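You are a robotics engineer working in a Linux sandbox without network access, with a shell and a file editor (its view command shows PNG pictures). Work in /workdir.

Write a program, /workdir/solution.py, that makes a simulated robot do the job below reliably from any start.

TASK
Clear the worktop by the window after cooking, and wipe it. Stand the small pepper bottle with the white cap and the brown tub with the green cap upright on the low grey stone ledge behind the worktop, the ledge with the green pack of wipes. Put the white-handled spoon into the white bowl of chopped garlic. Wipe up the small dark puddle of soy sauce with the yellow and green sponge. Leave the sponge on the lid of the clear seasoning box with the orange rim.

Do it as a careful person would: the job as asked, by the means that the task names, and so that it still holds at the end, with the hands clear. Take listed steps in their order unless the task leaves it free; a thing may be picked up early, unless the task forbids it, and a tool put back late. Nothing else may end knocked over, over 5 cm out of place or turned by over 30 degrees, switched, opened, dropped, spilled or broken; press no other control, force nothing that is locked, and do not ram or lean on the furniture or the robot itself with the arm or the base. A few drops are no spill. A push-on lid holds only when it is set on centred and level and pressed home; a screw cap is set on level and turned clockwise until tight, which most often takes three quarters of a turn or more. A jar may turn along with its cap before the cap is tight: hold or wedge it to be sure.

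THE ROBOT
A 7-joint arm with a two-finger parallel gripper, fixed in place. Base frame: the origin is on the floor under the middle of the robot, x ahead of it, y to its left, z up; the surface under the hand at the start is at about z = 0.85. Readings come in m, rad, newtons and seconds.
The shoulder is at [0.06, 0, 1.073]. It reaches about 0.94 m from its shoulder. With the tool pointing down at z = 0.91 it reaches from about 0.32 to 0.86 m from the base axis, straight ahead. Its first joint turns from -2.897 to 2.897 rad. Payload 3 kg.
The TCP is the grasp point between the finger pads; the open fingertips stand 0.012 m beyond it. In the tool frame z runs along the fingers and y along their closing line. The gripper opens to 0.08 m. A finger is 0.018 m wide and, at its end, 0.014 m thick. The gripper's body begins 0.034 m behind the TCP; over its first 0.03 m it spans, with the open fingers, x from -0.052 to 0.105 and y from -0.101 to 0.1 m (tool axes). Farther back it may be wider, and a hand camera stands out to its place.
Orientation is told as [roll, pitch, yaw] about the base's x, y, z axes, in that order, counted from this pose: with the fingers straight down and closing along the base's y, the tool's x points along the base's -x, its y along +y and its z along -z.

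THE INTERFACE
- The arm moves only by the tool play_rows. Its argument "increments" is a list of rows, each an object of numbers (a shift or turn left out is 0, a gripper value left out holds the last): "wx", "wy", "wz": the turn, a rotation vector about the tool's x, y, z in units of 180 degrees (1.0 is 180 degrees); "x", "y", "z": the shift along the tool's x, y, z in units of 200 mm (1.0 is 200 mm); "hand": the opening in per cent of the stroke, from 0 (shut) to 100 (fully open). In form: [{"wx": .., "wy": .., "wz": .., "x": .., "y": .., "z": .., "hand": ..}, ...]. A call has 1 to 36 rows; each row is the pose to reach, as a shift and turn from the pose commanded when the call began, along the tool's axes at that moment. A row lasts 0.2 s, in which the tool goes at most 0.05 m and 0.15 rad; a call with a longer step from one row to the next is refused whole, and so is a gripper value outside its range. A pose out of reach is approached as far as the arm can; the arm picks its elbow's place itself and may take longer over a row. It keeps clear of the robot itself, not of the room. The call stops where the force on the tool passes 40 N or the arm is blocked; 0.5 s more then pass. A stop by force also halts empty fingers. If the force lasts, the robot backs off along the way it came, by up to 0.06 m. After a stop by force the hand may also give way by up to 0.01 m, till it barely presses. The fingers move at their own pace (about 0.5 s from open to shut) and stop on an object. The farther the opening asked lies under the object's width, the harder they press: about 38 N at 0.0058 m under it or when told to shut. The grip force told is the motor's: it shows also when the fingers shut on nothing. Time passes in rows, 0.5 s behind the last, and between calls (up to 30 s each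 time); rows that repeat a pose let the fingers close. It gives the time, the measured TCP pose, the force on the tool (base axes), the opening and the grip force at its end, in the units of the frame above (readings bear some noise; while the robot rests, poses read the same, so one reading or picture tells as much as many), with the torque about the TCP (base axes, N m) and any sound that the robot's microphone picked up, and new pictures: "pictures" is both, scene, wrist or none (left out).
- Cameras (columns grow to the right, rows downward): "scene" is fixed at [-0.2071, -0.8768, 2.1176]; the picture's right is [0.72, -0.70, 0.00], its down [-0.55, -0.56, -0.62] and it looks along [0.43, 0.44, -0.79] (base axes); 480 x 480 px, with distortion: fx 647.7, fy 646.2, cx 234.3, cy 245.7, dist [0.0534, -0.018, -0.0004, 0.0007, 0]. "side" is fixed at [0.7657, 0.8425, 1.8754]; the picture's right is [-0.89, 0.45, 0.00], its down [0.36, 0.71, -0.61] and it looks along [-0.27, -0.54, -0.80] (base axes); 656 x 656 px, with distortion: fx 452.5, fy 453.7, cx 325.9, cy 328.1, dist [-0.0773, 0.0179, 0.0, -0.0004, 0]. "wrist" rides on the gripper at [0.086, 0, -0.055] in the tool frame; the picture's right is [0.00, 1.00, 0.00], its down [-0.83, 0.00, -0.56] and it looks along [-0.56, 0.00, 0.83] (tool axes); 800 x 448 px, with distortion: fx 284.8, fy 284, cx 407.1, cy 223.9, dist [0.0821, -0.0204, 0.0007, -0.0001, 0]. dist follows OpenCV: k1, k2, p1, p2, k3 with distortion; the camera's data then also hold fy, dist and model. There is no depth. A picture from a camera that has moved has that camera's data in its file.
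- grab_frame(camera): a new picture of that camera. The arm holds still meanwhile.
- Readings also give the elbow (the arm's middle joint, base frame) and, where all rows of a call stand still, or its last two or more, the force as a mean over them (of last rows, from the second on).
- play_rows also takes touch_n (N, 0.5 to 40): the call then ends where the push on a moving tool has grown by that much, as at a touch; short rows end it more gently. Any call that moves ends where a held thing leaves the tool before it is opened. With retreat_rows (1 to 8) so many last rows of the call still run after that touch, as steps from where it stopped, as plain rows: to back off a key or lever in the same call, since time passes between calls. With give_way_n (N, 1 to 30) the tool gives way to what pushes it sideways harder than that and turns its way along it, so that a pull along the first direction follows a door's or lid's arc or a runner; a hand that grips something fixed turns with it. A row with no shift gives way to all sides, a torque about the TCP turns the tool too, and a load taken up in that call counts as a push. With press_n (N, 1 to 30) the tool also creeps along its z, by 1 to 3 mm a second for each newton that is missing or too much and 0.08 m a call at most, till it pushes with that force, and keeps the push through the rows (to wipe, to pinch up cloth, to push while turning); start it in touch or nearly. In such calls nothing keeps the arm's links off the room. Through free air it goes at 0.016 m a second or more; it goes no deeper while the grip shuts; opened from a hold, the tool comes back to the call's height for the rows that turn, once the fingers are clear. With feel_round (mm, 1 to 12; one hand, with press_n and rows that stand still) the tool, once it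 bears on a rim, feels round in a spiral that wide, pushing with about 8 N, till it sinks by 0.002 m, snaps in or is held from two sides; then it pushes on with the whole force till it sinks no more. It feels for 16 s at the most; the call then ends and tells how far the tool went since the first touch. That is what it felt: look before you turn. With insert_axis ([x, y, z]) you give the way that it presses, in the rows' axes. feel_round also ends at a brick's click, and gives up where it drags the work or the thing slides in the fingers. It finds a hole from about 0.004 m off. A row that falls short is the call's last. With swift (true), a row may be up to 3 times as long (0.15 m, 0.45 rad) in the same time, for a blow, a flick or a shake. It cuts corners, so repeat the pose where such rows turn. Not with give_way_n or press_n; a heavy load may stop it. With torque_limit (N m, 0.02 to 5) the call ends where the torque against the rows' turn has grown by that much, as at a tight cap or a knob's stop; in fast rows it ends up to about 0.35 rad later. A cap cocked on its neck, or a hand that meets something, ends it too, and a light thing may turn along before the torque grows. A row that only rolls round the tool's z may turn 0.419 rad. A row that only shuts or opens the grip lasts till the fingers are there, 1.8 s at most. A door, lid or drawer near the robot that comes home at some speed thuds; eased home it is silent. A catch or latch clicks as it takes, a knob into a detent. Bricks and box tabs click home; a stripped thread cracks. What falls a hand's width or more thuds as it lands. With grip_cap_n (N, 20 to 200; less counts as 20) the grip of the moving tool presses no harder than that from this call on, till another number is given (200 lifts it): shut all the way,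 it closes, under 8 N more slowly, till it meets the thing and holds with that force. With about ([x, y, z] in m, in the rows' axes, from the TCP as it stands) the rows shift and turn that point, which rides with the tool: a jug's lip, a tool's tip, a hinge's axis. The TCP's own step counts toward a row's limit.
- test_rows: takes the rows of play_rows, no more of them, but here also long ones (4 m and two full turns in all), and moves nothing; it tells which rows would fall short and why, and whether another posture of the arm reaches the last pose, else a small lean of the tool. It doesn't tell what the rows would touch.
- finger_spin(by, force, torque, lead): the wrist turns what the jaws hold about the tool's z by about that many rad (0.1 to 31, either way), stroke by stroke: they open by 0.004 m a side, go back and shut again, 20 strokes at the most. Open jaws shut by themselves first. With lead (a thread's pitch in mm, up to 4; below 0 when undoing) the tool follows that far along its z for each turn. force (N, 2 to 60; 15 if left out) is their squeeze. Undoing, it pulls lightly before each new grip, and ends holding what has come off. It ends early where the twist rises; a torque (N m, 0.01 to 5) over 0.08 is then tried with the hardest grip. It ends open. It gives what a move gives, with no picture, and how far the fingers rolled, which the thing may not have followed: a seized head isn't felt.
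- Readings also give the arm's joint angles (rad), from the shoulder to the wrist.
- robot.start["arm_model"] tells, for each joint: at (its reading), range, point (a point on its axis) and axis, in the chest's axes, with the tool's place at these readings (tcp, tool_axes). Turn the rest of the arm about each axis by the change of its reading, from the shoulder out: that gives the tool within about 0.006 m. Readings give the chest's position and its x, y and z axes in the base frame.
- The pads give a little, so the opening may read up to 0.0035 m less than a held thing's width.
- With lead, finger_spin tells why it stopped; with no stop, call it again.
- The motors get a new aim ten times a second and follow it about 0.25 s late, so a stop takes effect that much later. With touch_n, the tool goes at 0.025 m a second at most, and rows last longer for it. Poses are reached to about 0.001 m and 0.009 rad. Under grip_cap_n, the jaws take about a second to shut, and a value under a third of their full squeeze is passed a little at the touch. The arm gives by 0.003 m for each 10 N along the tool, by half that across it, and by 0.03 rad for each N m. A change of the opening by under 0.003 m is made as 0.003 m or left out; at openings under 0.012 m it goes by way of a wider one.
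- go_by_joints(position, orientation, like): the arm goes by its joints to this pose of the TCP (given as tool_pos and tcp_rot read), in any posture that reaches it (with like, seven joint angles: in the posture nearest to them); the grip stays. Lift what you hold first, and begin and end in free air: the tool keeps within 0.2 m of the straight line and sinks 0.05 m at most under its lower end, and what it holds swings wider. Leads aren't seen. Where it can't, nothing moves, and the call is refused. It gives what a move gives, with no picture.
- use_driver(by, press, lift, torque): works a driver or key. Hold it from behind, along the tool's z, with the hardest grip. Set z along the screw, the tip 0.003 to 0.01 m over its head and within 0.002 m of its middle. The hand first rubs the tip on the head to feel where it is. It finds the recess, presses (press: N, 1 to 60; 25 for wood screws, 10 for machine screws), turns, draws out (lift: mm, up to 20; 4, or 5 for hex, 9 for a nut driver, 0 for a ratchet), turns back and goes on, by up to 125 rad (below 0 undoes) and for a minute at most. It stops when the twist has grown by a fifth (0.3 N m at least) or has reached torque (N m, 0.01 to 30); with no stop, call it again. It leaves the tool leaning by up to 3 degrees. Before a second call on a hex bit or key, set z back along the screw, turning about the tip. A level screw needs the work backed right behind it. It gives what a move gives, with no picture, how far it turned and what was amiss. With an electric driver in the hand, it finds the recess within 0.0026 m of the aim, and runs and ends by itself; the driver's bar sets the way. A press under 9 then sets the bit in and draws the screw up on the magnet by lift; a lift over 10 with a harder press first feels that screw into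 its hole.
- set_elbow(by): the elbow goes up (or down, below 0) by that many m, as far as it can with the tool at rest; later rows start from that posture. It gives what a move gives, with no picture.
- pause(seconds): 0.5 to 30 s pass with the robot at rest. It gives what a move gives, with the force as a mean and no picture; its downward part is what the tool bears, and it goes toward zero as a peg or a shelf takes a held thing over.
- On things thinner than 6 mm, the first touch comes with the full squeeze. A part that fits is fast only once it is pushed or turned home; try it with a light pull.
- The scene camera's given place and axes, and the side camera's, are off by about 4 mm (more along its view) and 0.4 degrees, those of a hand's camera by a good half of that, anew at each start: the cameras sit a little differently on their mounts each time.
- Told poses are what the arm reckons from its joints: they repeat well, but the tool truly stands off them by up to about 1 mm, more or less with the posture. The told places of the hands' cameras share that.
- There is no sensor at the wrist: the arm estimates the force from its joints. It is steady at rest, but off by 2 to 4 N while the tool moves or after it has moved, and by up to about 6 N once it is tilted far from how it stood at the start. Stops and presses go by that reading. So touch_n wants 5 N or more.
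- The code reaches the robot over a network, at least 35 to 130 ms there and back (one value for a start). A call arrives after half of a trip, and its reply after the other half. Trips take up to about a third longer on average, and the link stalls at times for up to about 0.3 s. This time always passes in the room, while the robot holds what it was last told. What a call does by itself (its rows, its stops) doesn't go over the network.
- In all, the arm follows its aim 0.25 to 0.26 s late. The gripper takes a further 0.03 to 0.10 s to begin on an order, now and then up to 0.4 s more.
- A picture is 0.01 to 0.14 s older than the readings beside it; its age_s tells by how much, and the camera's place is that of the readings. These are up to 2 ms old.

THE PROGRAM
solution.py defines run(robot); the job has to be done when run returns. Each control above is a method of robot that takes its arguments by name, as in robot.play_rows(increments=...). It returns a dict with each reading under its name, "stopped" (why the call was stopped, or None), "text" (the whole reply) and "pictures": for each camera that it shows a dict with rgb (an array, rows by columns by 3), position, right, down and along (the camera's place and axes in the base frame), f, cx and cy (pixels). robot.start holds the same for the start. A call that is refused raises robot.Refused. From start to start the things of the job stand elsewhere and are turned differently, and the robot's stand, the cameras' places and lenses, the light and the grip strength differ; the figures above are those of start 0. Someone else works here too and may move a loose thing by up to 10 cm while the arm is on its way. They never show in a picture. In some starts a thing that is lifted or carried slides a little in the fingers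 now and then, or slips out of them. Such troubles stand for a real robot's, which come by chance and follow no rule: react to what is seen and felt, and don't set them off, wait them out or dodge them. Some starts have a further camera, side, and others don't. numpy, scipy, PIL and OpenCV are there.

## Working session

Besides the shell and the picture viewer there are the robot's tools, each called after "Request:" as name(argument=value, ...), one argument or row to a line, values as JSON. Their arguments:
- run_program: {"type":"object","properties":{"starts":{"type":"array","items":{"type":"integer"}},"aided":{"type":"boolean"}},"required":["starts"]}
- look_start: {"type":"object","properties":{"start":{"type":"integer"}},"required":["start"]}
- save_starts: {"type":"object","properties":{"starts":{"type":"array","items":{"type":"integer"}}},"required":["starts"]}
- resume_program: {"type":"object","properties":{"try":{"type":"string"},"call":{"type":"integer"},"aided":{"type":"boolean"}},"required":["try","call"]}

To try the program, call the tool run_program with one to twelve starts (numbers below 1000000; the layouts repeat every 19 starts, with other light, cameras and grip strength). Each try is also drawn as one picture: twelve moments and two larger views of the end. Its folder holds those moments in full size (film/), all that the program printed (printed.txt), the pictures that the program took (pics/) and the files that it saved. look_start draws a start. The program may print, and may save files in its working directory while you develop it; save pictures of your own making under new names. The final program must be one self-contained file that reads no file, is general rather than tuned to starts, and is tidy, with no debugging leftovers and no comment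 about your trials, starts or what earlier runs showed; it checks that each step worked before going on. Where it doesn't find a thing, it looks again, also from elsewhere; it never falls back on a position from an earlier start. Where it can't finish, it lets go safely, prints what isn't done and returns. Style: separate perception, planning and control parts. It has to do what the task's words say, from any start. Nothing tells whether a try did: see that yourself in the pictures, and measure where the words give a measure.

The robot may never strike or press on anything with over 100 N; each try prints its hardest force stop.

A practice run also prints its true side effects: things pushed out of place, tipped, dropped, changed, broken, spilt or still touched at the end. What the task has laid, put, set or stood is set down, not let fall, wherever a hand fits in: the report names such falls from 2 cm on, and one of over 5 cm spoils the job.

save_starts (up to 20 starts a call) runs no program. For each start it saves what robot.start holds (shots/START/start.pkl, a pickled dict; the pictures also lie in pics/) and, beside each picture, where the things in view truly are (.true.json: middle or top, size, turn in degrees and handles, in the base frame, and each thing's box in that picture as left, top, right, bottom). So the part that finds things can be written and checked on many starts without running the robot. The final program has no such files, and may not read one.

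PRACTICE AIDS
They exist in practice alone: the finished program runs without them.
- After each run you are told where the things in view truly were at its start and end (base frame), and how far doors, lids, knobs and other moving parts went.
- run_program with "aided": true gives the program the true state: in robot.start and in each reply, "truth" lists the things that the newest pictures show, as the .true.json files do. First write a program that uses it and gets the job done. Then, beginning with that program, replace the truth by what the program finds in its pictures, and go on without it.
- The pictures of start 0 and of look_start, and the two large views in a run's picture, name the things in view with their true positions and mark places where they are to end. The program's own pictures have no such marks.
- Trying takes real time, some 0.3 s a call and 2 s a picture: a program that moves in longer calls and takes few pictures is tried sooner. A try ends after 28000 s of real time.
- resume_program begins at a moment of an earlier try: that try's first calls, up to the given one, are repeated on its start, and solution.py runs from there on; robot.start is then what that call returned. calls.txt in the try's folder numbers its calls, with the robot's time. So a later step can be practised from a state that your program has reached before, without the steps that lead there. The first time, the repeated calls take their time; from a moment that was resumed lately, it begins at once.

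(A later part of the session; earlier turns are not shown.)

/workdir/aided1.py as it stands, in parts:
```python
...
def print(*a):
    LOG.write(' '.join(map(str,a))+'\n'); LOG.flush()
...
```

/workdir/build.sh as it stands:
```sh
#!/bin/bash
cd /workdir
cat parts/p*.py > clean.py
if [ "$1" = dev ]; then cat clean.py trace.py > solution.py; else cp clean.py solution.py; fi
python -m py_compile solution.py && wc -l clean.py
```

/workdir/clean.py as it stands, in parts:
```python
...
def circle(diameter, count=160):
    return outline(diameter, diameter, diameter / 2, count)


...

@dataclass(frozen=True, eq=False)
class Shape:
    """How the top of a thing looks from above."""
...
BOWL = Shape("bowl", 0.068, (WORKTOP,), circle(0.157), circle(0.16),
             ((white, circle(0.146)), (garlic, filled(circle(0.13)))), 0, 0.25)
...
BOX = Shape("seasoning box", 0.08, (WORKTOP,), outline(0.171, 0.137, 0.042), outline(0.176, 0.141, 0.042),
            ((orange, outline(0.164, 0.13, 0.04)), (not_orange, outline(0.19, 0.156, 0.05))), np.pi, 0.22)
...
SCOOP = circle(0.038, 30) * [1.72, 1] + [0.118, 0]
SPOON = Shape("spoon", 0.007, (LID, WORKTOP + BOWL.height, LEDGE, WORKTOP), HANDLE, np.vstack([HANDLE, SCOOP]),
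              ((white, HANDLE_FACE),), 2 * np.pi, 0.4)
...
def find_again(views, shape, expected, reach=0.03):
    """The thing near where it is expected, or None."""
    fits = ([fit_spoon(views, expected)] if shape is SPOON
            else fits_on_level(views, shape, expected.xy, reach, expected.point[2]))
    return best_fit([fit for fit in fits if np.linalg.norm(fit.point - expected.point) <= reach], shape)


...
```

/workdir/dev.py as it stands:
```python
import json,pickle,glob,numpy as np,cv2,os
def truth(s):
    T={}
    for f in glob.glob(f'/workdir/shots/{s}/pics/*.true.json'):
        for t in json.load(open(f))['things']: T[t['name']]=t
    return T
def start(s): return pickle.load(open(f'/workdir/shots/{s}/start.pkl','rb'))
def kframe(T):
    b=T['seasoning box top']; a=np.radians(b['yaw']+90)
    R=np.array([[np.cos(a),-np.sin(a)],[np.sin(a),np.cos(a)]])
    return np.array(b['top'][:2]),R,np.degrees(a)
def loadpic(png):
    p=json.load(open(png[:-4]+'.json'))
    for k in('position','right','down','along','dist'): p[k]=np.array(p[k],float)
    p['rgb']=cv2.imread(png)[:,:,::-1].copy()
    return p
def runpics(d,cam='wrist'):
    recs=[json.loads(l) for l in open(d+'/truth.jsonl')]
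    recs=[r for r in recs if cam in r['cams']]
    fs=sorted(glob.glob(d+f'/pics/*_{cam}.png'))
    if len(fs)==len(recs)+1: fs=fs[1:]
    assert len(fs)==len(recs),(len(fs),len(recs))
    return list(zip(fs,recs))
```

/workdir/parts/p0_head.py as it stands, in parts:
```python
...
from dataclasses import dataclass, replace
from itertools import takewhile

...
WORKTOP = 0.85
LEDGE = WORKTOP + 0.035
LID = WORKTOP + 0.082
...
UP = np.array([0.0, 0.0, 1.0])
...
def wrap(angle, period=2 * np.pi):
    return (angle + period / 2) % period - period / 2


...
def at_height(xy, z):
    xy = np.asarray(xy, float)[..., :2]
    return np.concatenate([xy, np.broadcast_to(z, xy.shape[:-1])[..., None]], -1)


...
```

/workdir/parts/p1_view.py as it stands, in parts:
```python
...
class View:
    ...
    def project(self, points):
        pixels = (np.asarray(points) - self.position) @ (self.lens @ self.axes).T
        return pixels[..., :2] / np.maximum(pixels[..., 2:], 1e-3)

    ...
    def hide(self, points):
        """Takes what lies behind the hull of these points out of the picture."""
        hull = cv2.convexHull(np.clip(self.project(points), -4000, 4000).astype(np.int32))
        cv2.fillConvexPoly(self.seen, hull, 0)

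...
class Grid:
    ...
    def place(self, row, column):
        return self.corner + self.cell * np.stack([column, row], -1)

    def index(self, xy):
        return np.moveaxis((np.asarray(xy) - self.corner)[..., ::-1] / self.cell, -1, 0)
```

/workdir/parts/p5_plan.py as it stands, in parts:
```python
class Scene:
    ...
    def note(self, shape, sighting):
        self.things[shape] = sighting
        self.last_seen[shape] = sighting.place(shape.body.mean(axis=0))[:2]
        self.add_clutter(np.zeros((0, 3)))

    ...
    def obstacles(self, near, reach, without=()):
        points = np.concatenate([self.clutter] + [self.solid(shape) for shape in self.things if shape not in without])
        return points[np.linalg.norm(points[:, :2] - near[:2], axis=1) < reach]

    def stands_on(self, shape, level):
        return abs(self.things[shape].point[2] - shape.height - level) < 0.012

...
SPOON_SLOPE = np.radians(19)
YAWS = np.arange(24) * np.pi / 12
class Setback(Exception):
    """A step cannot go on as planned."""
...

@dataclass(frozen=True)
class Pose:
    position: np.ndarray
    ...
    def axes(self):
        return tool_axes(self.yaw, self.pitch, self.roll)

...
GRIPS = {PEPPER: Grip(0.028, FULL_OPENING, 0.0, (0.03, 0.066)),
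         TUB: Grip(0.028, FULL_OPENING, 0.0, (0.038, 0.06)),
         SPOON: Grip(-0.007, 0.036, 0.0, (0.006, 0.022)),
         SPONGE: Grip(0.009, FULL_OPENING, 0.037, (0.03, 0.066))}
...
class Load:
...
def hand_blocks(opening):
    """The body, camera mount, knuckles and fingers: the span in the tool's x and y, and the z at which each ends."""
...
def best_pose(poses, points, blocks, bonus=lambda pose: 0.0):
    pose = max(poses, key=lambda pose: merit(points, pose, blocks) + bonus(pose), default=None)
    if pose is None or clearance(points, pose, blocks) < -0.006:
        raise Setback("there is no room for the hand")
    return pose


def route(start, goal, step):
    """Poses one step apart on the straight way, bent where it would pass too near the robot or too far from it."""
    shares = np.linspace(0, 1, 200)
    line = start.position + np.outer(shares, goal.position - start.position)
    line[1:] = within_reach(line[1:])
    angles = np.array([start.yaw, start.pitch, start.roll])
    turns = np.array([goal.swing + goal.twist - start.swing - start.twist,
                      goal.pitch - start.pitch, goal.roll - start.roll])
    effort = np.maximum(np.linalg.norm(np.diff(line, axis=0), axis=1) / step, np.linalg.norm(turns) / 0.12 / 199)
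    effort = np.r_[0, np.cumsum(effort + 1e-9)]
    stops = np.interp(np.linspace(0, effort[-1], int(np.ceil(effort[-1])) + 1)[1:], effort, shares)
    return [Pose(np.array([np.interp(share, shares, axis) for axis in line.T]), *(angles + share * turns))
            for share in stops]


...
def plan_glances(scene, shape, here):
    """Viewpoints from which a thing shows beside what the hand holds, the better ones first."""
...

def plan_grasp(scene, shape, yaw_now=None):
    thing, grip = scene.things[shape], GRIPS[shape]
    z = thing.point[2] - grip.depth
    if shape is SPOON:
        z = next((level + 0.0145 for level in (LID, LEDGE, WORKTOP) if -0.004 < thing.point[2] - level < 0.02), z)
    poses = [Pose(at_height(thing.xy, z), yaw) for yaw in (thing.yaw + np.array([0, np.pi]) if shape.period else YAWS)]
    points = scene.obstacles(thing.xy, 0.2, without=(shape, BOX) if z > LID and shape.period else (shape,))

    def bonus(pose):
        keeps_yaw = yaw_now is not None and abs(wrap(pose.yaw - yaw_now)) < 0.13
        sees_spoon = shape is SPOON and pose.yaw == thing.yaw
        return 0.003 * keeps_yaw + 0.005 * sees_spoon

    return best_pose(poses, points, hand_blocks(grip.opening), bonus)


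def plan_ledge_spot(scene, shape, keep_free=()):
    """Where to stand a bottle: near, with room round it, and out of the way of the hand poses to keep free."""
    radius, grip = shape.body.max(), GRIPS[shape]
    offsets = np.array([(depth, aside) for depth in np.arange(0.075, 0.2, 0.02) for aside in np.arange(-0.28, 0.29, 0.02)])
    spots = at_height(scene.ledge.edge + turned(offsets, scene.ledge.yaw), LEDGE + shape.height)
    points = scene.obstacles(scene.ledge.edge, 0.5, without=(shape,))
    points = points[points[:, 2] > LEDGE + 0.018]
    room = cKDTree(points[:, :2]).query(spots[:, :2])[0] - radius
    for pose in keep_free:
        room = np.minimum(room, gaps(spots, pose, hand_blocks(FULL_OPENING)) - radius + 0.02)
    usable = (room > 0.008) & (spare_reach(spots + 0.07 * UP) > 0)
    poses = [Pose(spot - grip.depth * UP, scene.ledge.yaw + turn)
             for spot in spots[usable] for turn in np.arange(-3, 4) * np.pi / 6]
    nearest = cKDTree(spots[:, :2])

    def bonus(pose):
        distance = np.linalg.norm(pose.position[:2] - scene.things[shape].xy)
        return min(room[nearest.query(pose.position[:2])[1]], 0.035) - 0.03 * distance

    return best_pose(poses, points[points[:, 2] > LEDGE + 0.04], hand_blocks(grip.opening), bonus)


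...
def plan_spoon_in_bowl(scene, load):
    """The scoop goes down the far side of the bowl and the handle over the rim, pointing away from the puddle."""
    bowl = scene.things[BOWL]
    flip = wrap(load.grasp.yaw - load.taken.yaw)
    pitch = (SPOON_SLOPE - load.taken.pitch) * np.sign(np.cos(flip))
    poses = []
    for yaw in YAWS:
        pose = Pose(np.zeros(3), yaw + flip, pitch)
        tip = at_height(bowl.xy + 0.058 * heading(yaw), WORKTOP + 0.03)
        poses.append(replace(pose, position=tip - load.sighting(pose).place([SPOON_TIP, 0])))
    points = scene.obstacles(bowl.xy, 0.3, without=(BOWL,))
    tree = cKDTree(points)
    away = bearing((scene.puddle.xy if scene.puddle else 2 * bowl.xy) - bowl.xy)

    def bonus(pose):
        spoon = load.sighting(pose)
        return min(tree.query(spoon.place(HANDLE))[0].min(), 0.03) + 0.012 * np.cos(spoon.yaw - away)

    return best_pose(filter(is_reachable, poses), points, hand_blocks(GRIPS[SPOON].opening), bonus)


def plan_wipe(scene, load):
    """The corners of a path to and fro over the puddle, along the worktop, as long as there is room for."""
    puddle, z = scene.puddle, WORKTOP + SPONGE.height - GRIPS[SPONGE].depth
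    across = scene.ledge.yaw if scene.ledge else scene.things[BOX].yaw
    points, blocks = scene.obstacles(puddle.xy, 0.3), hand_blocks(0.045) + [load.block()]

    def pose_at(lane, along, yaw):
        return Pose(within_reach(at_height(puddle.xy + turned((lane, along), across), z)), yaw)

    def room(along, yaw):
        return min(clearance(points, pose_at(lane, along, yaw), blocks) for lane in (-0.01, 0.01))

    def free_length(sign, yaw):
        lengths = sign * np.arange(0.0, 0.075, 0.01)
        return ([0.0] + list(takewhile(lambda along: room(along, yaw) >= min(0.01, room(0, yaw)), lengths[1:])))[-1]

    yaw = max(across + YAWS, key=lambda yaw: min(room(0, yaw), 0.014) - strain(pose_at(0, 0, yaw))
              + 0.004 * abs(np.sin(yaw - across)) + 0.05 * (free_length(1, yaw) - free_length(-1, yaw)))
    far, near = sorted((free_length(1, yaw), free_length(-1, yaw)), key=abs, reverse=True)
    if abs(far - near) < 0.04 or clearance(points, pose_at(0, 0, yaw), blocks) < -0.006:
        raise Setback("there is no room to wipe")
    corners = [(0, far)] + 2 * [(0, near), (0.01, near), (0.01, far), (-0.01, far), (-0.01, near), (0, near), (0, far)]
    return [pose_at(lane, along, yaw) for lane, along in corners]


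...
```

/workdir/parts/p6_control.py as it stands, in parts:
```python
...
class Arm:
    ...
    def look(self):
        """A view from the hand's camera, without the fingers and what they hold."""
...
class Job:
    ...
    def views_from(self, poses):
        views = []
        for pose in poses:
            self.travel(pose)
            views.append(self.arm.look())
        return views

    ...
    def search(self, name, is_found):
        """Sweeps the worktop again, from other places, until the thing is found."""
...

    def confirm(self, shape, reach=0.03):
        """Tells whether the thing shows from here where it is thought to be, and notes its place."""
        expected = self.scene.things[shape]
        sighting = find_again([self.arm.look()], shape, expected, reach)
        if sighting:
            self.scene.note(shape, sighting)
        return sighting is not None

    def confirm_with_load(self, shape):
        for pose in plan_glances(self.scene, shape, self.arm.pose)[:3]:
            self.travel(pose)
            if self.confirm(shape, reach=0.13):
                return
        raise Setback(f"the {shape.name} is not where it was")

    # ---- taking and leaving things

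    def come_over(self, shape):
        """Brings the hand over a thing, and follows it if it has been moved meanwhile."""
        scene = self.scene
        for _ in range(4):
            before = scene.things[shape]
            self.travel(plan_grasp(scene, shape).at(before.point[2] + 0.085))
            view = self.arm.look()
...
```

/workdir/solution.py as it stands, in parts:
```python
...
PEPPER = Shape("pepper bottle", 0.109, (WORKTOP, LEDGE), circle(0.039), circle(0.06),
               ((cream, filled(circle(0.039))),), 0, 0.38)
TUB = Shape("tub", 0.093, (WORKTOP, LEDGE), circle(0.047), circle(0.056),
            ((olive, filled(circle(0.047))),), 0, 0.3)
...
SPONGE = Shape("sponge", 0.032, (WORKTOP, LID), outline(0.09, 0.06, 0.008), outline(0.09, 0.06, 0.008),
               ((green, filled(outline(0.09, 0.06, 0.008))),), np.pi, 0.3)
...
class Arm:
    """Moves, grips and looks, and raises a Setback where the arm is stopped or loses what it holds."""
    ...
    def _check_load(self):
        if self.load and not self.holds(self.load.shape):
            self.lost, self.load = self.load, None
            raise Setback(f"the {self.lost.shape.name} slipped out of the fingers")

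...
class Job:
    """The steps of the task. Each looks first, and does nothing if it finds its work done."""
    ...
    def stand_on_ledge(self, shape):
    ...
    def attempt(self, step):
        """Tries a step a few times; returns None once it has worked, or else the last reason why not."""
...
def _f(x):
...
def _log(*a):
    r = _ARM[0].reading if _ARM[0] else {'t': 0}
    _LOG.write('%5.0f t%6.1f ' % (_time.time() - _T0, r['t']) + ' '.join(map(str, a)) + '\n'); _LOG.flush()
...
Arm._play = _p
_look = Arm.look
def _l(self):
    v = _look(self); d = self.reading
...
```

View /workdir/v/a.png

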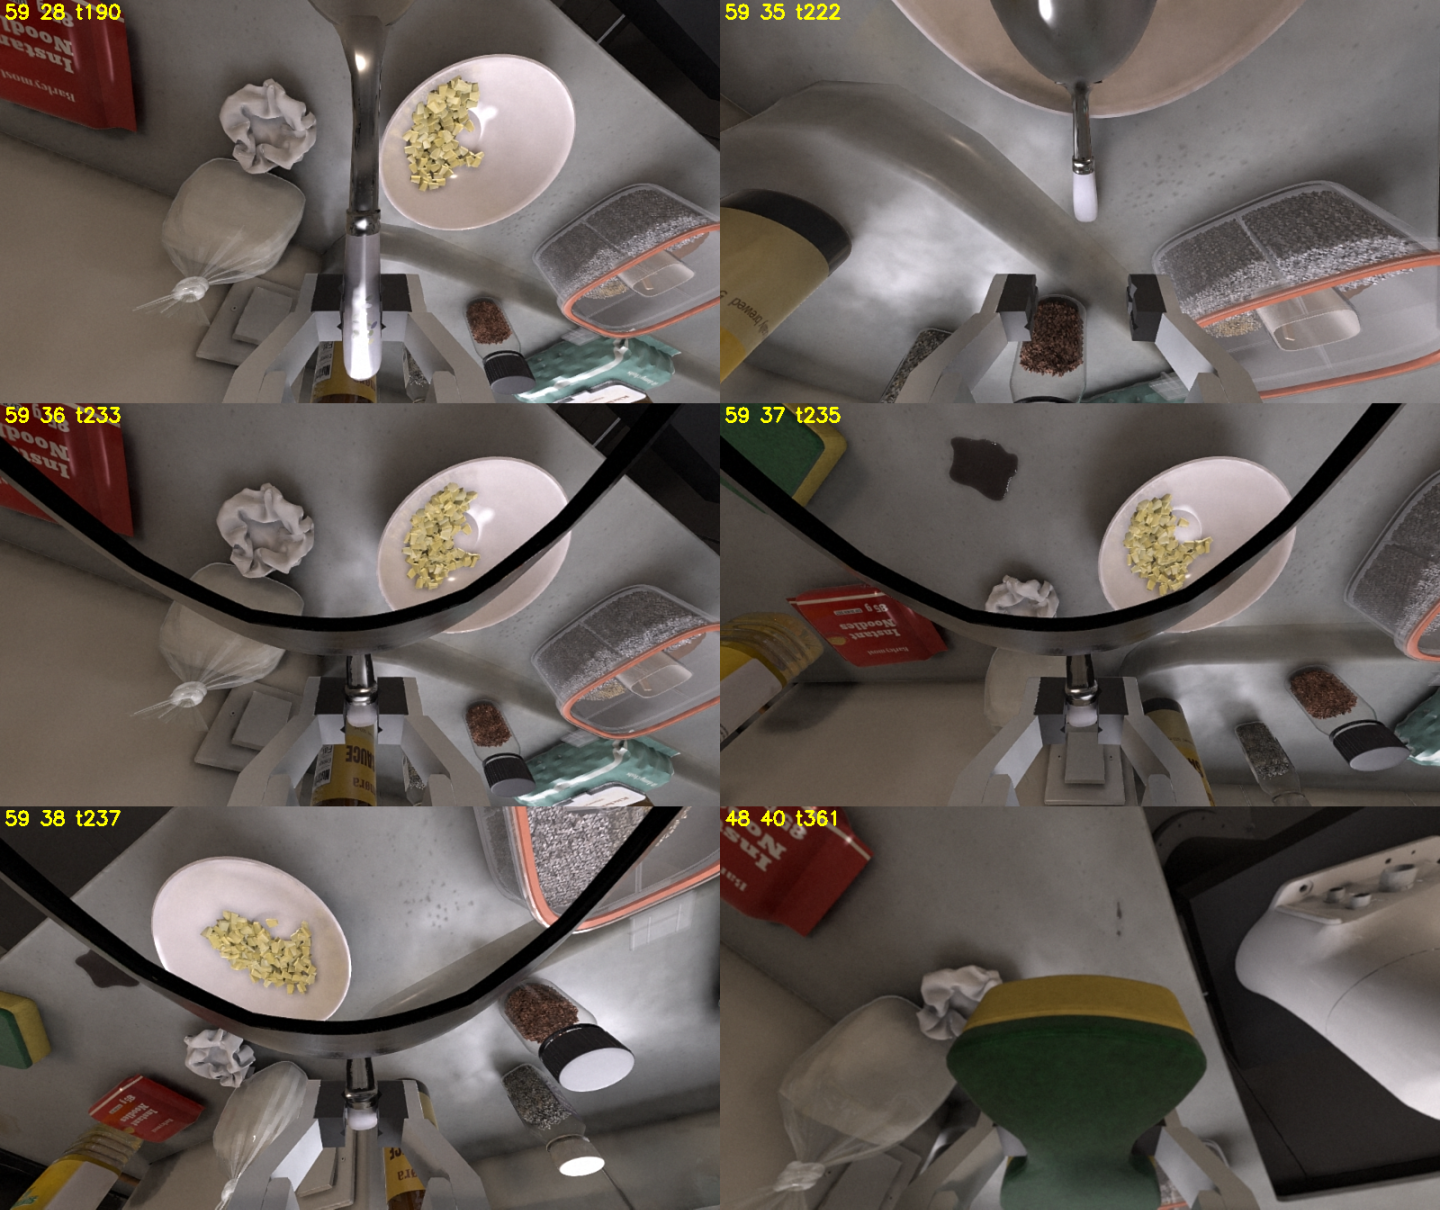

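```bash
cd /workdir && python - <<'E'
import glob,re
for f in sorted(glob.glob('runs/0*/log.txt')):
    g=None;nm=''
    for l in open(f):
        k=re.search(r'plan_grasp  (\S+)',l)
        if k: nm=k[1]
        if re.search(r'grip  0\.0(00|37)',l): g=re.search(r't *(\S+) .*?(P\(.*?\))',l).groups(); w=re.search(r'w0\S+ g\S+',l)[0]; n2=nm
        if 'left the tool' in l or 'WIDTH' in l or 'thud' in l: print(f[5:-8],n2,'grasp',g,w,'|',l[6:].strip().replace('the held thing left the tool; the commanded pose is now the measured one','LEFT')[:110])
E
grep -l "left the tool\|slipped" runs/00[1-7]*/printed.txt; grep -h -B3 -A3 "left the tool\|slipped" runs/00[1-7]*/printed.txt | cut -c1-200 | head -40
```

```text
Traceback (most recent call last):
  File "<stdin>", line 8, in <module>
NameError: name 'n2' is not defined. Did you mean: 'nm'?
```

```bash
cd /workdir && python - <<'E'
import glob,re
for f in sorted(glob.glob('runs/0*/log.txt')):
    g=None;nm=n2=w=''
    for l in open(f):
        k=re.search(r'plan_grasp  (\S+)',l)
        if k: nm=k[1]
        if re.search(r'grip  0\.0(00|37)',l): g=re.search(r't *(\S+) .*?(P\(.*?\))',l).groups(); w=re.search(r'w0\S+ g\S+',l)[0]; n2=nm
        if 'left the tool' in l or 'WIDTH' in l or 'thud' in l: print(f[5:-8],n2,'grasp',g,w,'|',l[6:].strip().replace('the held thing left the tool; the commanded pose is now the measured one','LEFT')[:110])
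E
ls runs/007_start12; grep -l "left the tool\|slipped" runs/00[1-7]*/*.txt
```

```text
006_start1  grasp None  | P 81.9 [0.3585, -0.6489, 0.8728] stopped in row 3: LEFT
006_start1  grasp None  | 1.9 [0.3585, -0.6489, 0.8728] F [0.6, -0.4, 0.0] w 0.0415 6.5 stopped in row 3: the held thing left the tool; 
006_start3  grasp None  | P 85.8 [0.3768, -0.6225, 0.8725] stopped in row 3: LEFT
006_start3  grasp None  | 5.8 [0.3768, -0.6225, 0.8725] F [-0.8, -3.9, 2.9] w 0.039 7.6 stopped in row 3: the held thing left the tool; 
006_start6  grasp None  | P 23.0 [0.399, -0.1, 1.0179] stopped in row 5: LEFT
006_start6  grasp None  | 3.0 [0.399, -0.1, 1.0179] F [-1.6, -1.1, 1.7] w 0.0 28.8 stopped in row 5: the held thing left the tool; the c
010_start2 sponge grasp ('194.0', 'P(0.299 -0.514 0.874 y-52 p0 tw-0.6)') w0.0383 g7.3 | t 216.4   STOP stopped in row 4: LEFT P(0.313 -0.420 0.954 y77 p0 tw1.5)
010_start6 spoon grasp ('150.6', 'P(0.379 0.058 0.947 y-8 p0 tw-1.1)') w0.0138 g38.4 | t 152.2   STOP stopped in row 5: LEFT P(0.379 0.058 1.064 y-8 p0 tw-1.1)
010_start6 spoon grasp ('150.6', 'P(0.379 0.058 0.947 y-8 p0 tw-1.1)') w0.0138 g38.4 | t 152.2   WIDTH 0.0138 > 0.0000 g27.8 P(0.379 0.058 1.064 y-8 p0 tw-1.1)
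011_start48 sponge grasp ('318.7', 'P(0.265 -0.459 0.874 y-9 p-0 tw0.1)') w0.0380 g7.9 | t 324.2   STOP stopped in row 14: LEFT P(0.259 -0.214 0.907 y67 p0 tw1.1)
011_start52 spoon grasp ('147.6', 'P(0.246 0.338 0.947 y28 p-0 tw-1.2)') w0.0139 g40.5 | t 148.8   STOP stopped in row 4: LEFT P(0.246 0.337 1.028 y28 p-0 tw-1.2)
011_start52 spoon grasp ('147.6', 'P(0.246 0.338 0.947 y28 p-0 tw-1.2)') w0.0139 g40.5 | t 148.8   WIDTH 0.0139 > 0.0000 g31.0 P(0.246 0.337 1.028 y28 p-0 tw-1.2)
013_start55 sponge grasp ('201.5', 'P(0.648 -0.008 0.873 y14 p-0 tw-0.5)') w0.0377 g8.0 | t 238.4   STOP stopped in row 10: LEFT P(0.554 0.045 1.029 y107 p0 tw1.0)
015_start55 pepper grasp ('81.2', 'P(0.337 0.342 0.931 y135 p0 tw0.7)') w0.0451 g40.2 | t  86.7   WIDTH 0.0451 > 0.0400 g39.9 P(0.540 0.553 1.102 y77 p-0 tw-0.3)
015_start58 pepper grasp ('80.4', 'P(0.460 -0.106 0.931 y105 p-0 tw1.3)') w0.0452 g25.9 | t  87.9   WIDTH 0.0452 > 0.0429 g26.6 P(0.725 -0.093 1.011 y31 p0 tw-0.1)
015_start59 spoon grasp ('182.1', 'P(0.421 0.147 0.947 y55 p0 tw-0.2)') w0.0140 g34.8 | t 192.2   STOP stopped in row 7: LEFT P(0.415 -0.100 1.069 y60 p-19 tw0.5)
015_start59 spoon grasp ('182.1', 'P(0.421 0.147 0.947 y55 p0 tw-0.2)') w0.0140 g34.8 | t 192.2   WIDTH 0.0140 > 0.0000 g27.3 P(0.415 -0.100 1.069 y60 p-19 tw0.5)
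015_start59 spoon grasp ('182.1', 'P(0.421 0.147 0.947 y55 p0 tw-0.2)') w0.0140 g34.8 | t 192.2   SOUND heard: thud
calls.txt
film
film.png
log.txt
pics
printed.txt
solution.py
truth.jsonl
runs/006_start1/log.txt
runs/006_start3/log.txt
runs/006_start6/log.txt
```

Request:
save_starts(
  starts=[40,41,42,43,44,45,46,47,48,49,50,51,52,53,54,55,56,57],
)

```text
shots/40: start.pkl, pics/000_scene.true.json, pics/000_wrist.true.json, pics/000_side.true.json
shots/41: start.pkl, pics/000_scene.true.json, pics/000_wrist.true.json, pics/000_side.true.json
shots/42: start.pkl, pics/000_scene.true.json, pics/000_wrist.true.json, pics/000_side.true.json
shots/43: start.pkl, pics/000_scene.true.json, pics/000_wrist.true.json, pics/000_side.true.json
shots/44: start.pkl, pics/000_scene.true.json, pics/000_wrist.true.json, pics/000_side.true.json
shots/45: start.pkl, pics/000_scene.true.json, pics/000_wrist.true.json, pics/000_side.true.json
shots/46: start.pkl, pics/000_scene.true.json, pics/000_wrist.true.json, pics/000_side.true.json
shots/47: start.pkl, pics/000_scene.true.json, pics/000_wrist.true.json, pics/000_side.true.json
shots/48: start.pkl, pics/000_scene.true.json, pics/000_wrist.true.json, pics/000_side.true.json
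shots/49: start.pkl, pics/000_scene.true.json, pics/000_wrist.true.json, pics/000_side.true.json
shots/50: start.pkl, pics/000_scene.true.json, pics/000_wrist.true.json, pics/000_side.true.json
shots/51: start.pkl, pics/000_scene.true.json, pics/000_wrist.true.json, pics/000_side.true.json
shots/52: start.pkl, pics/000_scene.true.json, pics/000_wrist.true.json, pics/000_side.true.json
shots/53: start.pkl, pics/000_scene.true.json, pics/000_wrist.true.json, pics/000_side.true.json
shots/54: start.pkl, pics/000_scene.true.json, pics/000_wrist.true.json, pics/000_side.true.json
shots/55: start.pkl, pics/000_scene.true.json, pics/000_wrist.true.json, pics/000_side.true.json
shots/56: start.pkl, pics/000_scene.true.json, pics/000_wrist.true.json, pics/000_side.true.json
shots/57: start.pkl, pics/000_scene.true.json, pics/000_wrist.true.json, pics/000_side.true.json
```

```bash
cd /workdir && python - <<'E'
from dev import *
import re
N={'pepper':'white pepper bottle','tub':'chicken powder tub','bowl':'white bowl','sponge':'sponge','seasoning box':'seasoning box top','spoon':'white-handled spoon'}
for f in sorted(glob.glob('runs/01[0135]*/log.txt')):
    s=int(f.split('start')[1].split('/')[0]); T=truth(s)
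    if not T: continue
    seen={};out=[]
    for l in open(f):
        k=re.search(r' find (seasoning box|\S+) .*-> S\((\S+) (\S+) (\S+)',l)
        if k and k[1] in N and k[1] not in seen and N[k[1]] in T:
            t=T[N[k[1]]]; p=np.array(t.get('middle',t.get('top')))[:2]
            seen[k[1]]=1; d=np.linalg.norm(np.array(k.groups()[1:3],float)-p)
            if k[1]=='spoon': d=abs(d-0.045)
            if d>0.012: out.append((k[1],round(d,3),l[6:14]))
    print(f[5:-8],len(seen),out,end=' | ')
E
```

```text
Traceback (most recent call last):
  File "<stdin>", line 11, in <module>
IndexError: too many indices for array: array is 0-dimensional, but 1 were indexed
```

```bash
cd /workdir && python - <<'E'
from dev import *
import re
N={'pepper':'white pepper bottle','tub':'chicken powder tub','bowl':'white bowl','sponge':'sponge','seasoning box':'seasoning box top','spoon':'white-handled spoon'}
print(truth(40)['white bowl'])
for f in sorted(glob.glob('runs/01[0135]*/log.txt')):
    s=int(f.split('start')[1].split('/')[0]); T=truth(s)
    if not T: continue
    seen={};out=[]
    for l in open(f):
        k=re.search(r' find (seasoning box|\S+) .*-> S\((\S+) (\S+) (\S+)',l)
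        if k and k[1] in N and k[1] not in seen and N[k[1]] in T:
            t=T[N[k[1]]]; p=np.array([t[x] for x in ('middle','top','centre','center','position','pos') if t.get(x) is not None][0])[:2]
            seen[k[1]]=1; d=np.linalg.norm(np.array(k.groups()[1:3],float)-p)
            if k[1]=='spoon': d=abs(d-0.045)
            if d>0.012: out.append((k[1],round(d,3),l[6:14]))
    print(f[5:-8],len(seen),out,end=' | ')
E
```

```text
{'name': 'white bowl', 'centre': [0.374, -0.167, 0.884], 'size': [0.158, 0.158, 0.068], 'yaw': 112.0, 'tilt': 0, 'foot_top_z': [0.85, 0.918], 'box': [218, 224, 289, 282]}
010_start0 6 [] | 010_start2 6 [] | 010_start26 6 [] | 010_start40 6 [] | 010_start41 6 [] | 010_start6 6 [] | 011_start42 6 [] | 011_start43 6 [] | 011_start44 6 [] | 011_start45 6 [] | 011_start46 6 [] | 011_start47 6 [] | 011_start48 6 [] | 011_start49 6 [] | 011_start50 6 [] | 011_start51 6 [] | 011_start52 6 [] | 011_start53 6 [] | 013_start48 6 [] | 013_start50 6 [] | 013_start54 6 [] | 013_start55 6 [] | 013_start56 6 [] | 013_start57 6 [] | 015_start48 6 [] | 015_start55 6 [] | 
```

```bash
cd /workdir && grep -h "find spoon \[ *0\.[0-9]* .*0.170" runs/01[0135]*/log.txt | sed 's/.*-> S(//' | awk '{print $3,$5}' | sort | uniq -c | tr '\n' ';'; echo; grep -h "find_again bowl\|find_again seas" runs/01[0135]*/log.txt | sed 's/.*find_again \(....\).* s\([0-9.]*\))$/\1 \2/' | sort | awk '{printf "%s ", $1 $2}'
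```

```text
      1 0.873 p-24;      1 0.875 p-25;      1 0.879 p-26;      1 0.885 p-33;      1 0.927 p26;      1 0.933 p4;      1 0.935 p-0;      2 0.935 p1;      1 0.935 p12;      2 0.936 p-0;      2 0.936 p2;      1 0.936 p3;      1 0.937 p-1;      1 0.937 p1;      1 0.937 p11;      2 0.937 p2;      1 0.938 p0;      1 0.938 p3;      1 0.939 p1;      1 0.939 p13;      1 0.939 p3;      2 0.940 p13;      2 0.940 p3;      1 0.941 p-0;      1 0.941 p10;      1 0.942 p1;      1 0.942 p11;      1 0.942 p12;      1 0.943 p11;      1 0.944 p13;      1 0.945 p3;
624t 629t 635t 737t 741t 746t bowl0.32 bowl0.32 bowl0.33 bowl0.37 bowl0.41 bowl0.42 bowl0.43 bowl0.45 bowl0.48 bowl0.48 bowl0.48 bowl0.50 bowl0.51 bowl0.51 bowl0.51 bowl0.52 bowl0.52 bowl0.52 bowl0.52 bowl0.52 bowl0.53 bowl0.54 bowl0.54 bowl0.55 bowl0.56 bowl0.57 bowl0.57 bowl0.58 bowl0.62 bowl0.64 seas0.33 seas0.35 seas0.35 seas0.36 seas0.36 seas0.36 seas0.37 seas0.37 seas0.37 seas0.38 seas0.38 seas0.38 seas0.38 seas0.38 seas0.38 seas0.38 seas0.38 seas0.38 seas0.38 seas0.38 seas0.38 seas0.39 seas0.39 seas0.39 seas0.40 seas0.40 seas0.40 seas0.40 seas0.40 seas0.40 seas0.40 
```

```bash
cd /workdir && python - <<'E'
p='parts/p5_plan.py'; s=open(p).read()
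old=s[s.index("def plan_grasp("):s.index("def plan_ledge_spot(")]
new='''def plan_spoon_grasp(scene, yaw_now):
    """The fingers go down round the handle as far as they can, and lean along with a spoon that slopes much."""
    spoon = scene.things[SPOON]
    is_steep = abs(spoon.pitch) > 0.28
    level = next(level for level in ((WORKTOP,) if is_steep else (LID, LEDGE, WORKTOP)) + (WORKTOP - 1,)
                 if spoon.point[2] > level - 0.004)
    costs = {}
    for along, turn, lean in product((0, -0.02, -0.04, 0.015), (0, np.pi), (1, 0.7, 0.4) if is_steep else (0,)):
        point = spoon.place([along, 0])
        z = max(point[2] - 0.002, max(level, WORKTOP) + 0.0145)
        pose = Pose(at_height(point, z), spoon.yaw + turn, lean * spoon.pitch * np.cos(turn))
        costs[pose] = 0.3 * abs(along) + 0.0016 * turn + 0.01 * (1 - lean) - 0.003 * keeps_yaw(pose, yaw_now)
    ignored = (SPOON, BOWL, BOX) if level == LID else (SPOON, BOWL)
    points = [scene.obstacles(spoon.xy, 0.25, without=ignored), spoon.place(SCOOP),
              at_height(spoon.xy + circle(0.21), WORKTOP - 0.01)]
    if BOWL in scene.things:
        points.append(scene.things[BOWL].place(BOWL.body))
    return best_pose(costs, np.vstack(points), hand_blocks(GRIPS[SPOON].opening), lambda pose: -costs[pose])


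def plan_grasp(scene, shape, yaw_now=None):
    if shape is SPOON:
        return plan_spoon_grasp(scene, yaw_now)
    thing, grip = scene.things[shape], GRIPS[shape]
    yaws = thing.yaw + np.array([0, np.pi]) if shape.period else YAWS
    points = scene.obstacles(thing.xy, 0.2, without=(shape, BOX) if scene.stands_on(shape, LID) else (shape,))
    return best_pose([Pose(thing.point - grip.depth * UP, yaw) for yaw in yaws], points, hand_blocks(grip.opening),
                     lambda pose: 0.003 * keeps_yaw(pose, yaw_now))


'''
s=s.replace(old,new)
s=s.replace('''def route(start, goal, step):''','''def keeps_yaw(pose, yaw):
    return yaw is not None and abs(wrap(pose.yaw - yaw)) < 0.13


def route(start, goal, step):''')
s=s.replace('''@dataclass(frozen=True)
class Pose:''','''@dataclass(frozen=True, eq=False)
class Pose:''')
s=s.replace("pitch = (SPOON_SLOPE - load.taken.pitch) * np.sign(np.cos(flip))","pitch = load.grasp.pitch + (SPOON_SLOPE - load.taken.pitch) * np.sign(np.cos(flip))")
s=s.replace('''    corners = [(0, far)] + 2 * [(0, near), (0.01, near), (0.01, far), (-0.01, far), (-0.01, near), (0, near), (0, far)]
    return [pose_at(lane, along, yaw) for lane, along in corners]
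''','''    passes = zip(2 * (0.0, 0.01, -0.01, 0.0), 4 * ((far, 0.0, near), (near, 0.0, far)))
    return [pose_at(lane, along, yaw) for lane, stops in passes for along in stops]
''')
open(p,'w').write(s)
p='parts/p0_head.py'; s=open(p).read()
s=s.replace("from itertools import takewhile","from itertools import product, takewhile")
open(p,'w').write(s)
p='parts/p1_view.py'; s=open(p).read()
s=s.replace('''        hull = cv2.convexHull(np.clip(self.project(points), -4000, 4000).astype(np.int32))
''','''        ahead = points[(points - self.position) @ self.axes[2] > 0.03]
        hull = cv2.convexHull(self.project(ahead).astype(np.int32))
''')
open(p,'w').write(s)
p='parts/p6_control.py'; s=open(p).read()
old=s[s.index("    def confirm(self, shape"):s.index("    # ---- taking and leaving things")]
new='''    def confirm(self, shape, reach=0.03, views=None):
        """Tells whether the thing shows where it is thought to be, and notes its place."""
        sighting = find_again(views or [self.arm.look()], shape, self.scene.things[shape], reach)
        if sighting:
            self.scene.note(shape, sighting)
        return sighting is not None

    def confirm_with_load(self, shape):
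        views = []
        for pose in plan_glances(self.scene, shape, self.arm.pose)[:3]:
            views += self.views_from([pose])
            if self.confirm(shape, 0.13, views):
                return
        raise Setback(f"the {shape.name} is not where it was")

'''
s=s.replace(old,new)
open(p,'w').write(s)
E
grep -n "def level\|stands_on" parts/*.py | head; grep -h "plan_grasp  spoon" runs/015*/log.txt | head -3
```

```text
parts/p5_plan.py:32:    def stands_on(self, shape, level):
parts/p5_plan.py:36:        return self.stands_on(shape, LEDGE) and (self.things[shape].xy - self.ledge.edge) @ heading(self.ledge.yaw) > 0.04
parts/p5_plan.py:44:        return self.stands_on(SPONGE, LID) and np.linalg.norm(self.things[SPONGE].xy - self.things[BOX].xy) < 0.03
parts/p5_plan.py:284:    points = scene.obstacles(thing.xy, 0.2, without=(shape, BOX) if scene.stands_on(shape, LID) else (shape,))
  153 t  65.7 plan_grasp  spoon -> P(0.321 0.259 0.946 y152 p0 tw1.1)
  226 t  99.6 plan_grasp  spoon -> P(0.321 0.259 0.946 y152 p0 tw1.1)
  312 t 145.3 plan_grasp  spoon -> P(0.322 0.258 0.946 y152 p0 tw1.1)
```

```bash
cd /workdir && python - <<'E'
p='parts/p5_plan.py'; s=open(p).read()
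s=s.replace('''    level = next(level for level in ((WORKTOP,) if is_steep else (LID, LEDGE, WORKTOP)) + (WORKTOP - 1,)
                 if spoon.point[2] > level - 0.004)
''','''    level = next((level for level in (LID, LEDGE) if spoon.point[2] > level - 0.004 and not is_steep), WORKTOP)
''').replace("max(level, WORKTOP) + 0.0145","level + 0.0145").replace("circle(0.21), WORKTOP - 0.01)","circle(0.21), WORKTOP + 0.004)")
open(p,'w').write(s)
E
cat > droptest.py <<'E'


# ---- drop test: opens the fingers in the middle of a carry
def run(robot):
    f = robot.start['pictures']['scene']['f']
    name, share, nth = min(PLAN, key=lambda row: abs(row[0] - f))[1:]
    target = dict(pepper=PEPPER, tub=TUB, spoon=SPOON, sponge=SPONGE)[name]
    job = Job(robot); state = dict(n=0)
    cross = Arm.cross
    def dropping(self, goal):
        if self.load and self.load.shape is target:
            state['n'] += 1
            if state['n'] == nth:
                poses = route(self.pose, goal, self.stride); k = int(share * len(poses)); here = self.pose
                rows = [dict(zip(("x", "y", "z", "wx", "wy", "wz"), np.r_[(p.position - here.position) @ here.axes / 0.2, Rotation.from_matrix(here.axes.T @ p.axes).as_rotvec() / np.pi].tolist())) for p in poses[:k + 2]]
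                rows[max(k - 1, 0)]['hand'] = min(100, 100 * (self.reading['grip_width'] + (0.025 if target is SPONGE else 0.008)) / 0.08)
                self.reading = robot.play_rows(increments=rows)
                robot.pause(seconds=2)
                self.reading = robot.play_rows(increments=[dict(hand=0)] * 2, pictures='both')
                _log('DROPPED', name, _f(self.pose), [(t['name'], t.get('centre'), t.get('tilt'), t.get('yaw')) for t in self.reading['truth'] if name in t['name']])
                self._check_load()
        return cross(self, goal)
    Arm.cross = dropping
    job.attempt(job.survey)
    if target is SPOON:
        job.attempt(lambda: job.stand_on_ledge(PEPPER))
    steps = {PEPPER: [lambda: job.stand_on_ledge(PEPPER)], TUB: [lambda: job.stand_on_ledge(TUB)], SPOON: [job.put_spoon_in_bowl], SPONGE: [job.wipe_puddle, job.leave_sponge_on_lid]}[target]
    print(name, [job.attempt(step) for step in steps])
E
cat > mkdrop.py <<'E'
import sys,pickle,subprocess
# usage: mkdrop.py start:name:share:nth ...
plan=[]
for a in sys.argv[1:]:
    s,n,sh,k=a.split(':'); plan.append((pickle.load(open(f'shots/{s}/start.pkl','rb'))['pictures']['scene']['f'],n,float(sh),int(k)))
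subprocess.run(['./build.sh','dev'])
src=open('solution.py').read().replace("_look = Arm.look","_look = Arm.look\nPLAN = %r"%plan)
open('solution.py','w').write(src+open('droptest.py').read()); print(plan)
E
python mkdrop.py 40:pepper:0.3:1 41:pepper:0.75:1 42:tub:0.3:1 43:tub:0.7:1 44:spoon:0.45:1 45:spoon:0.9:2 46:sponge:0.5:3 47:pepper:0.1:1; python t13.py 2>&1 | grep "spoon\|SETB" | cut -c1-150
```

```text
1238 clean.py
[(496.3, 'pepper', 0.3, 1), (382.0, 'pepper', 0.75, 1), (647.7, 'tub', 0.3, 1), (472.4, 'tub', 0.7, 1), (323.4, 'spoon', 0.45, 1), (453.2, 'spoon', 0.9, 2), (533.1, 'sponge', 0.5, 3), (472.3, 'pepper', 0.1, 1)]
  spoon(0.05 0.00 0.946 y112 tw0.7 c27)  gl(0.01 -0.33 1.068 y30 tw0.1 c27) (0.05 -0.29 0.935 y150 tw2.0 c45) h1.02 True 
  spoon(-0.06 -0.00 0.946 y27 tw-0.7 c49)  gl(-0.07 -0.18 1.068 y15 tw-0.4 c49) (-0.06 -0.18 0.927 y-75 tw-2.0 c62) h1.01 True 
  spoon(0.02 0.01 0.946 y-17 tw-1.3 c34) flip gl(0.02 -0.16 1.068 y-15 tw-0.9 c34) (0.04 -0.18 0.928 y60 tw0.5 c50) h1.01 True 
  spoon(-0.07 -0.02 0.949 y30 tw-0.7 c49)  gl(-0.02 -0.20 1.068 y15 tw-0.3 c49) (0.01 -0.20 0.927 y-90 tw-2.2 c53) h1.01 True 
  spoon(0.02 0.04 0.946 y103 tw0.8 c33) flip gl(-0.06 -0.19 1.068 y0 tw-0.4 c33) (-0.03 -0.20 0.938 y75 tw0.9 c104) h1.02 True 
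  spoon(0.03 -0.04 0.946 y-9 tw-1.2 c48) flip gl(0.02 -0.19 1.068 y-15 tw-0.9 c48) (0.05 -0.21 0.941 y60 tw0.4 c62) h1.02 True 
  spoon(0.03 0.04 0.946 y48 tw-0.2 c38) flip gl(-0.07 -0.16 1.068 y0 tw-0.5 c38) (-0.04 -0.17 0.933 y75 tw0.8 c73) h1.01 True 
  spoon(0.01 0.00 0.946 y91 tw0.8 c30)  gl(-0.01 -0.21 1.068 y0 tw-0.3 c30) (0.00 -0.23 0.936 y-90 tw-1.8 c77) h1.08 True 
  spoon(0.03 0.04 0.946 y56 tw-0.2 c37) flip gl(0.02 -0.35 1.068 y30 tw0.4 c37) (0.03 -0.20 0.932 y60 tw0.5 c67) h1.01 True 
  spoon(0.04 0.03 0.946 y79 tw0.4 c34)  gl(0.00 -0.18 1.068 y0 tw-0.5 c34) (0.01 -0.19 0.947 y-90 tw-2.0 c72) h1.09 True 
  spoon(-0.02 0.04 0.946 y-54 tw-2.1 c48)  gl(-0.06 -0.11 1.068 y-15 tw-1.0 c48) (-0.09 -0.12 0.939 y-75 tw-2.0 c34) h1.02 True 
  spoon(-0.02 0.00 0.946 y152 tw1.1 c52)  gl(0.04 -0.17 1.068 y-180 tw2.1 c52) (0.05 -0.34 0.930 y105 tw1.3 c24) h1.02 True 
```

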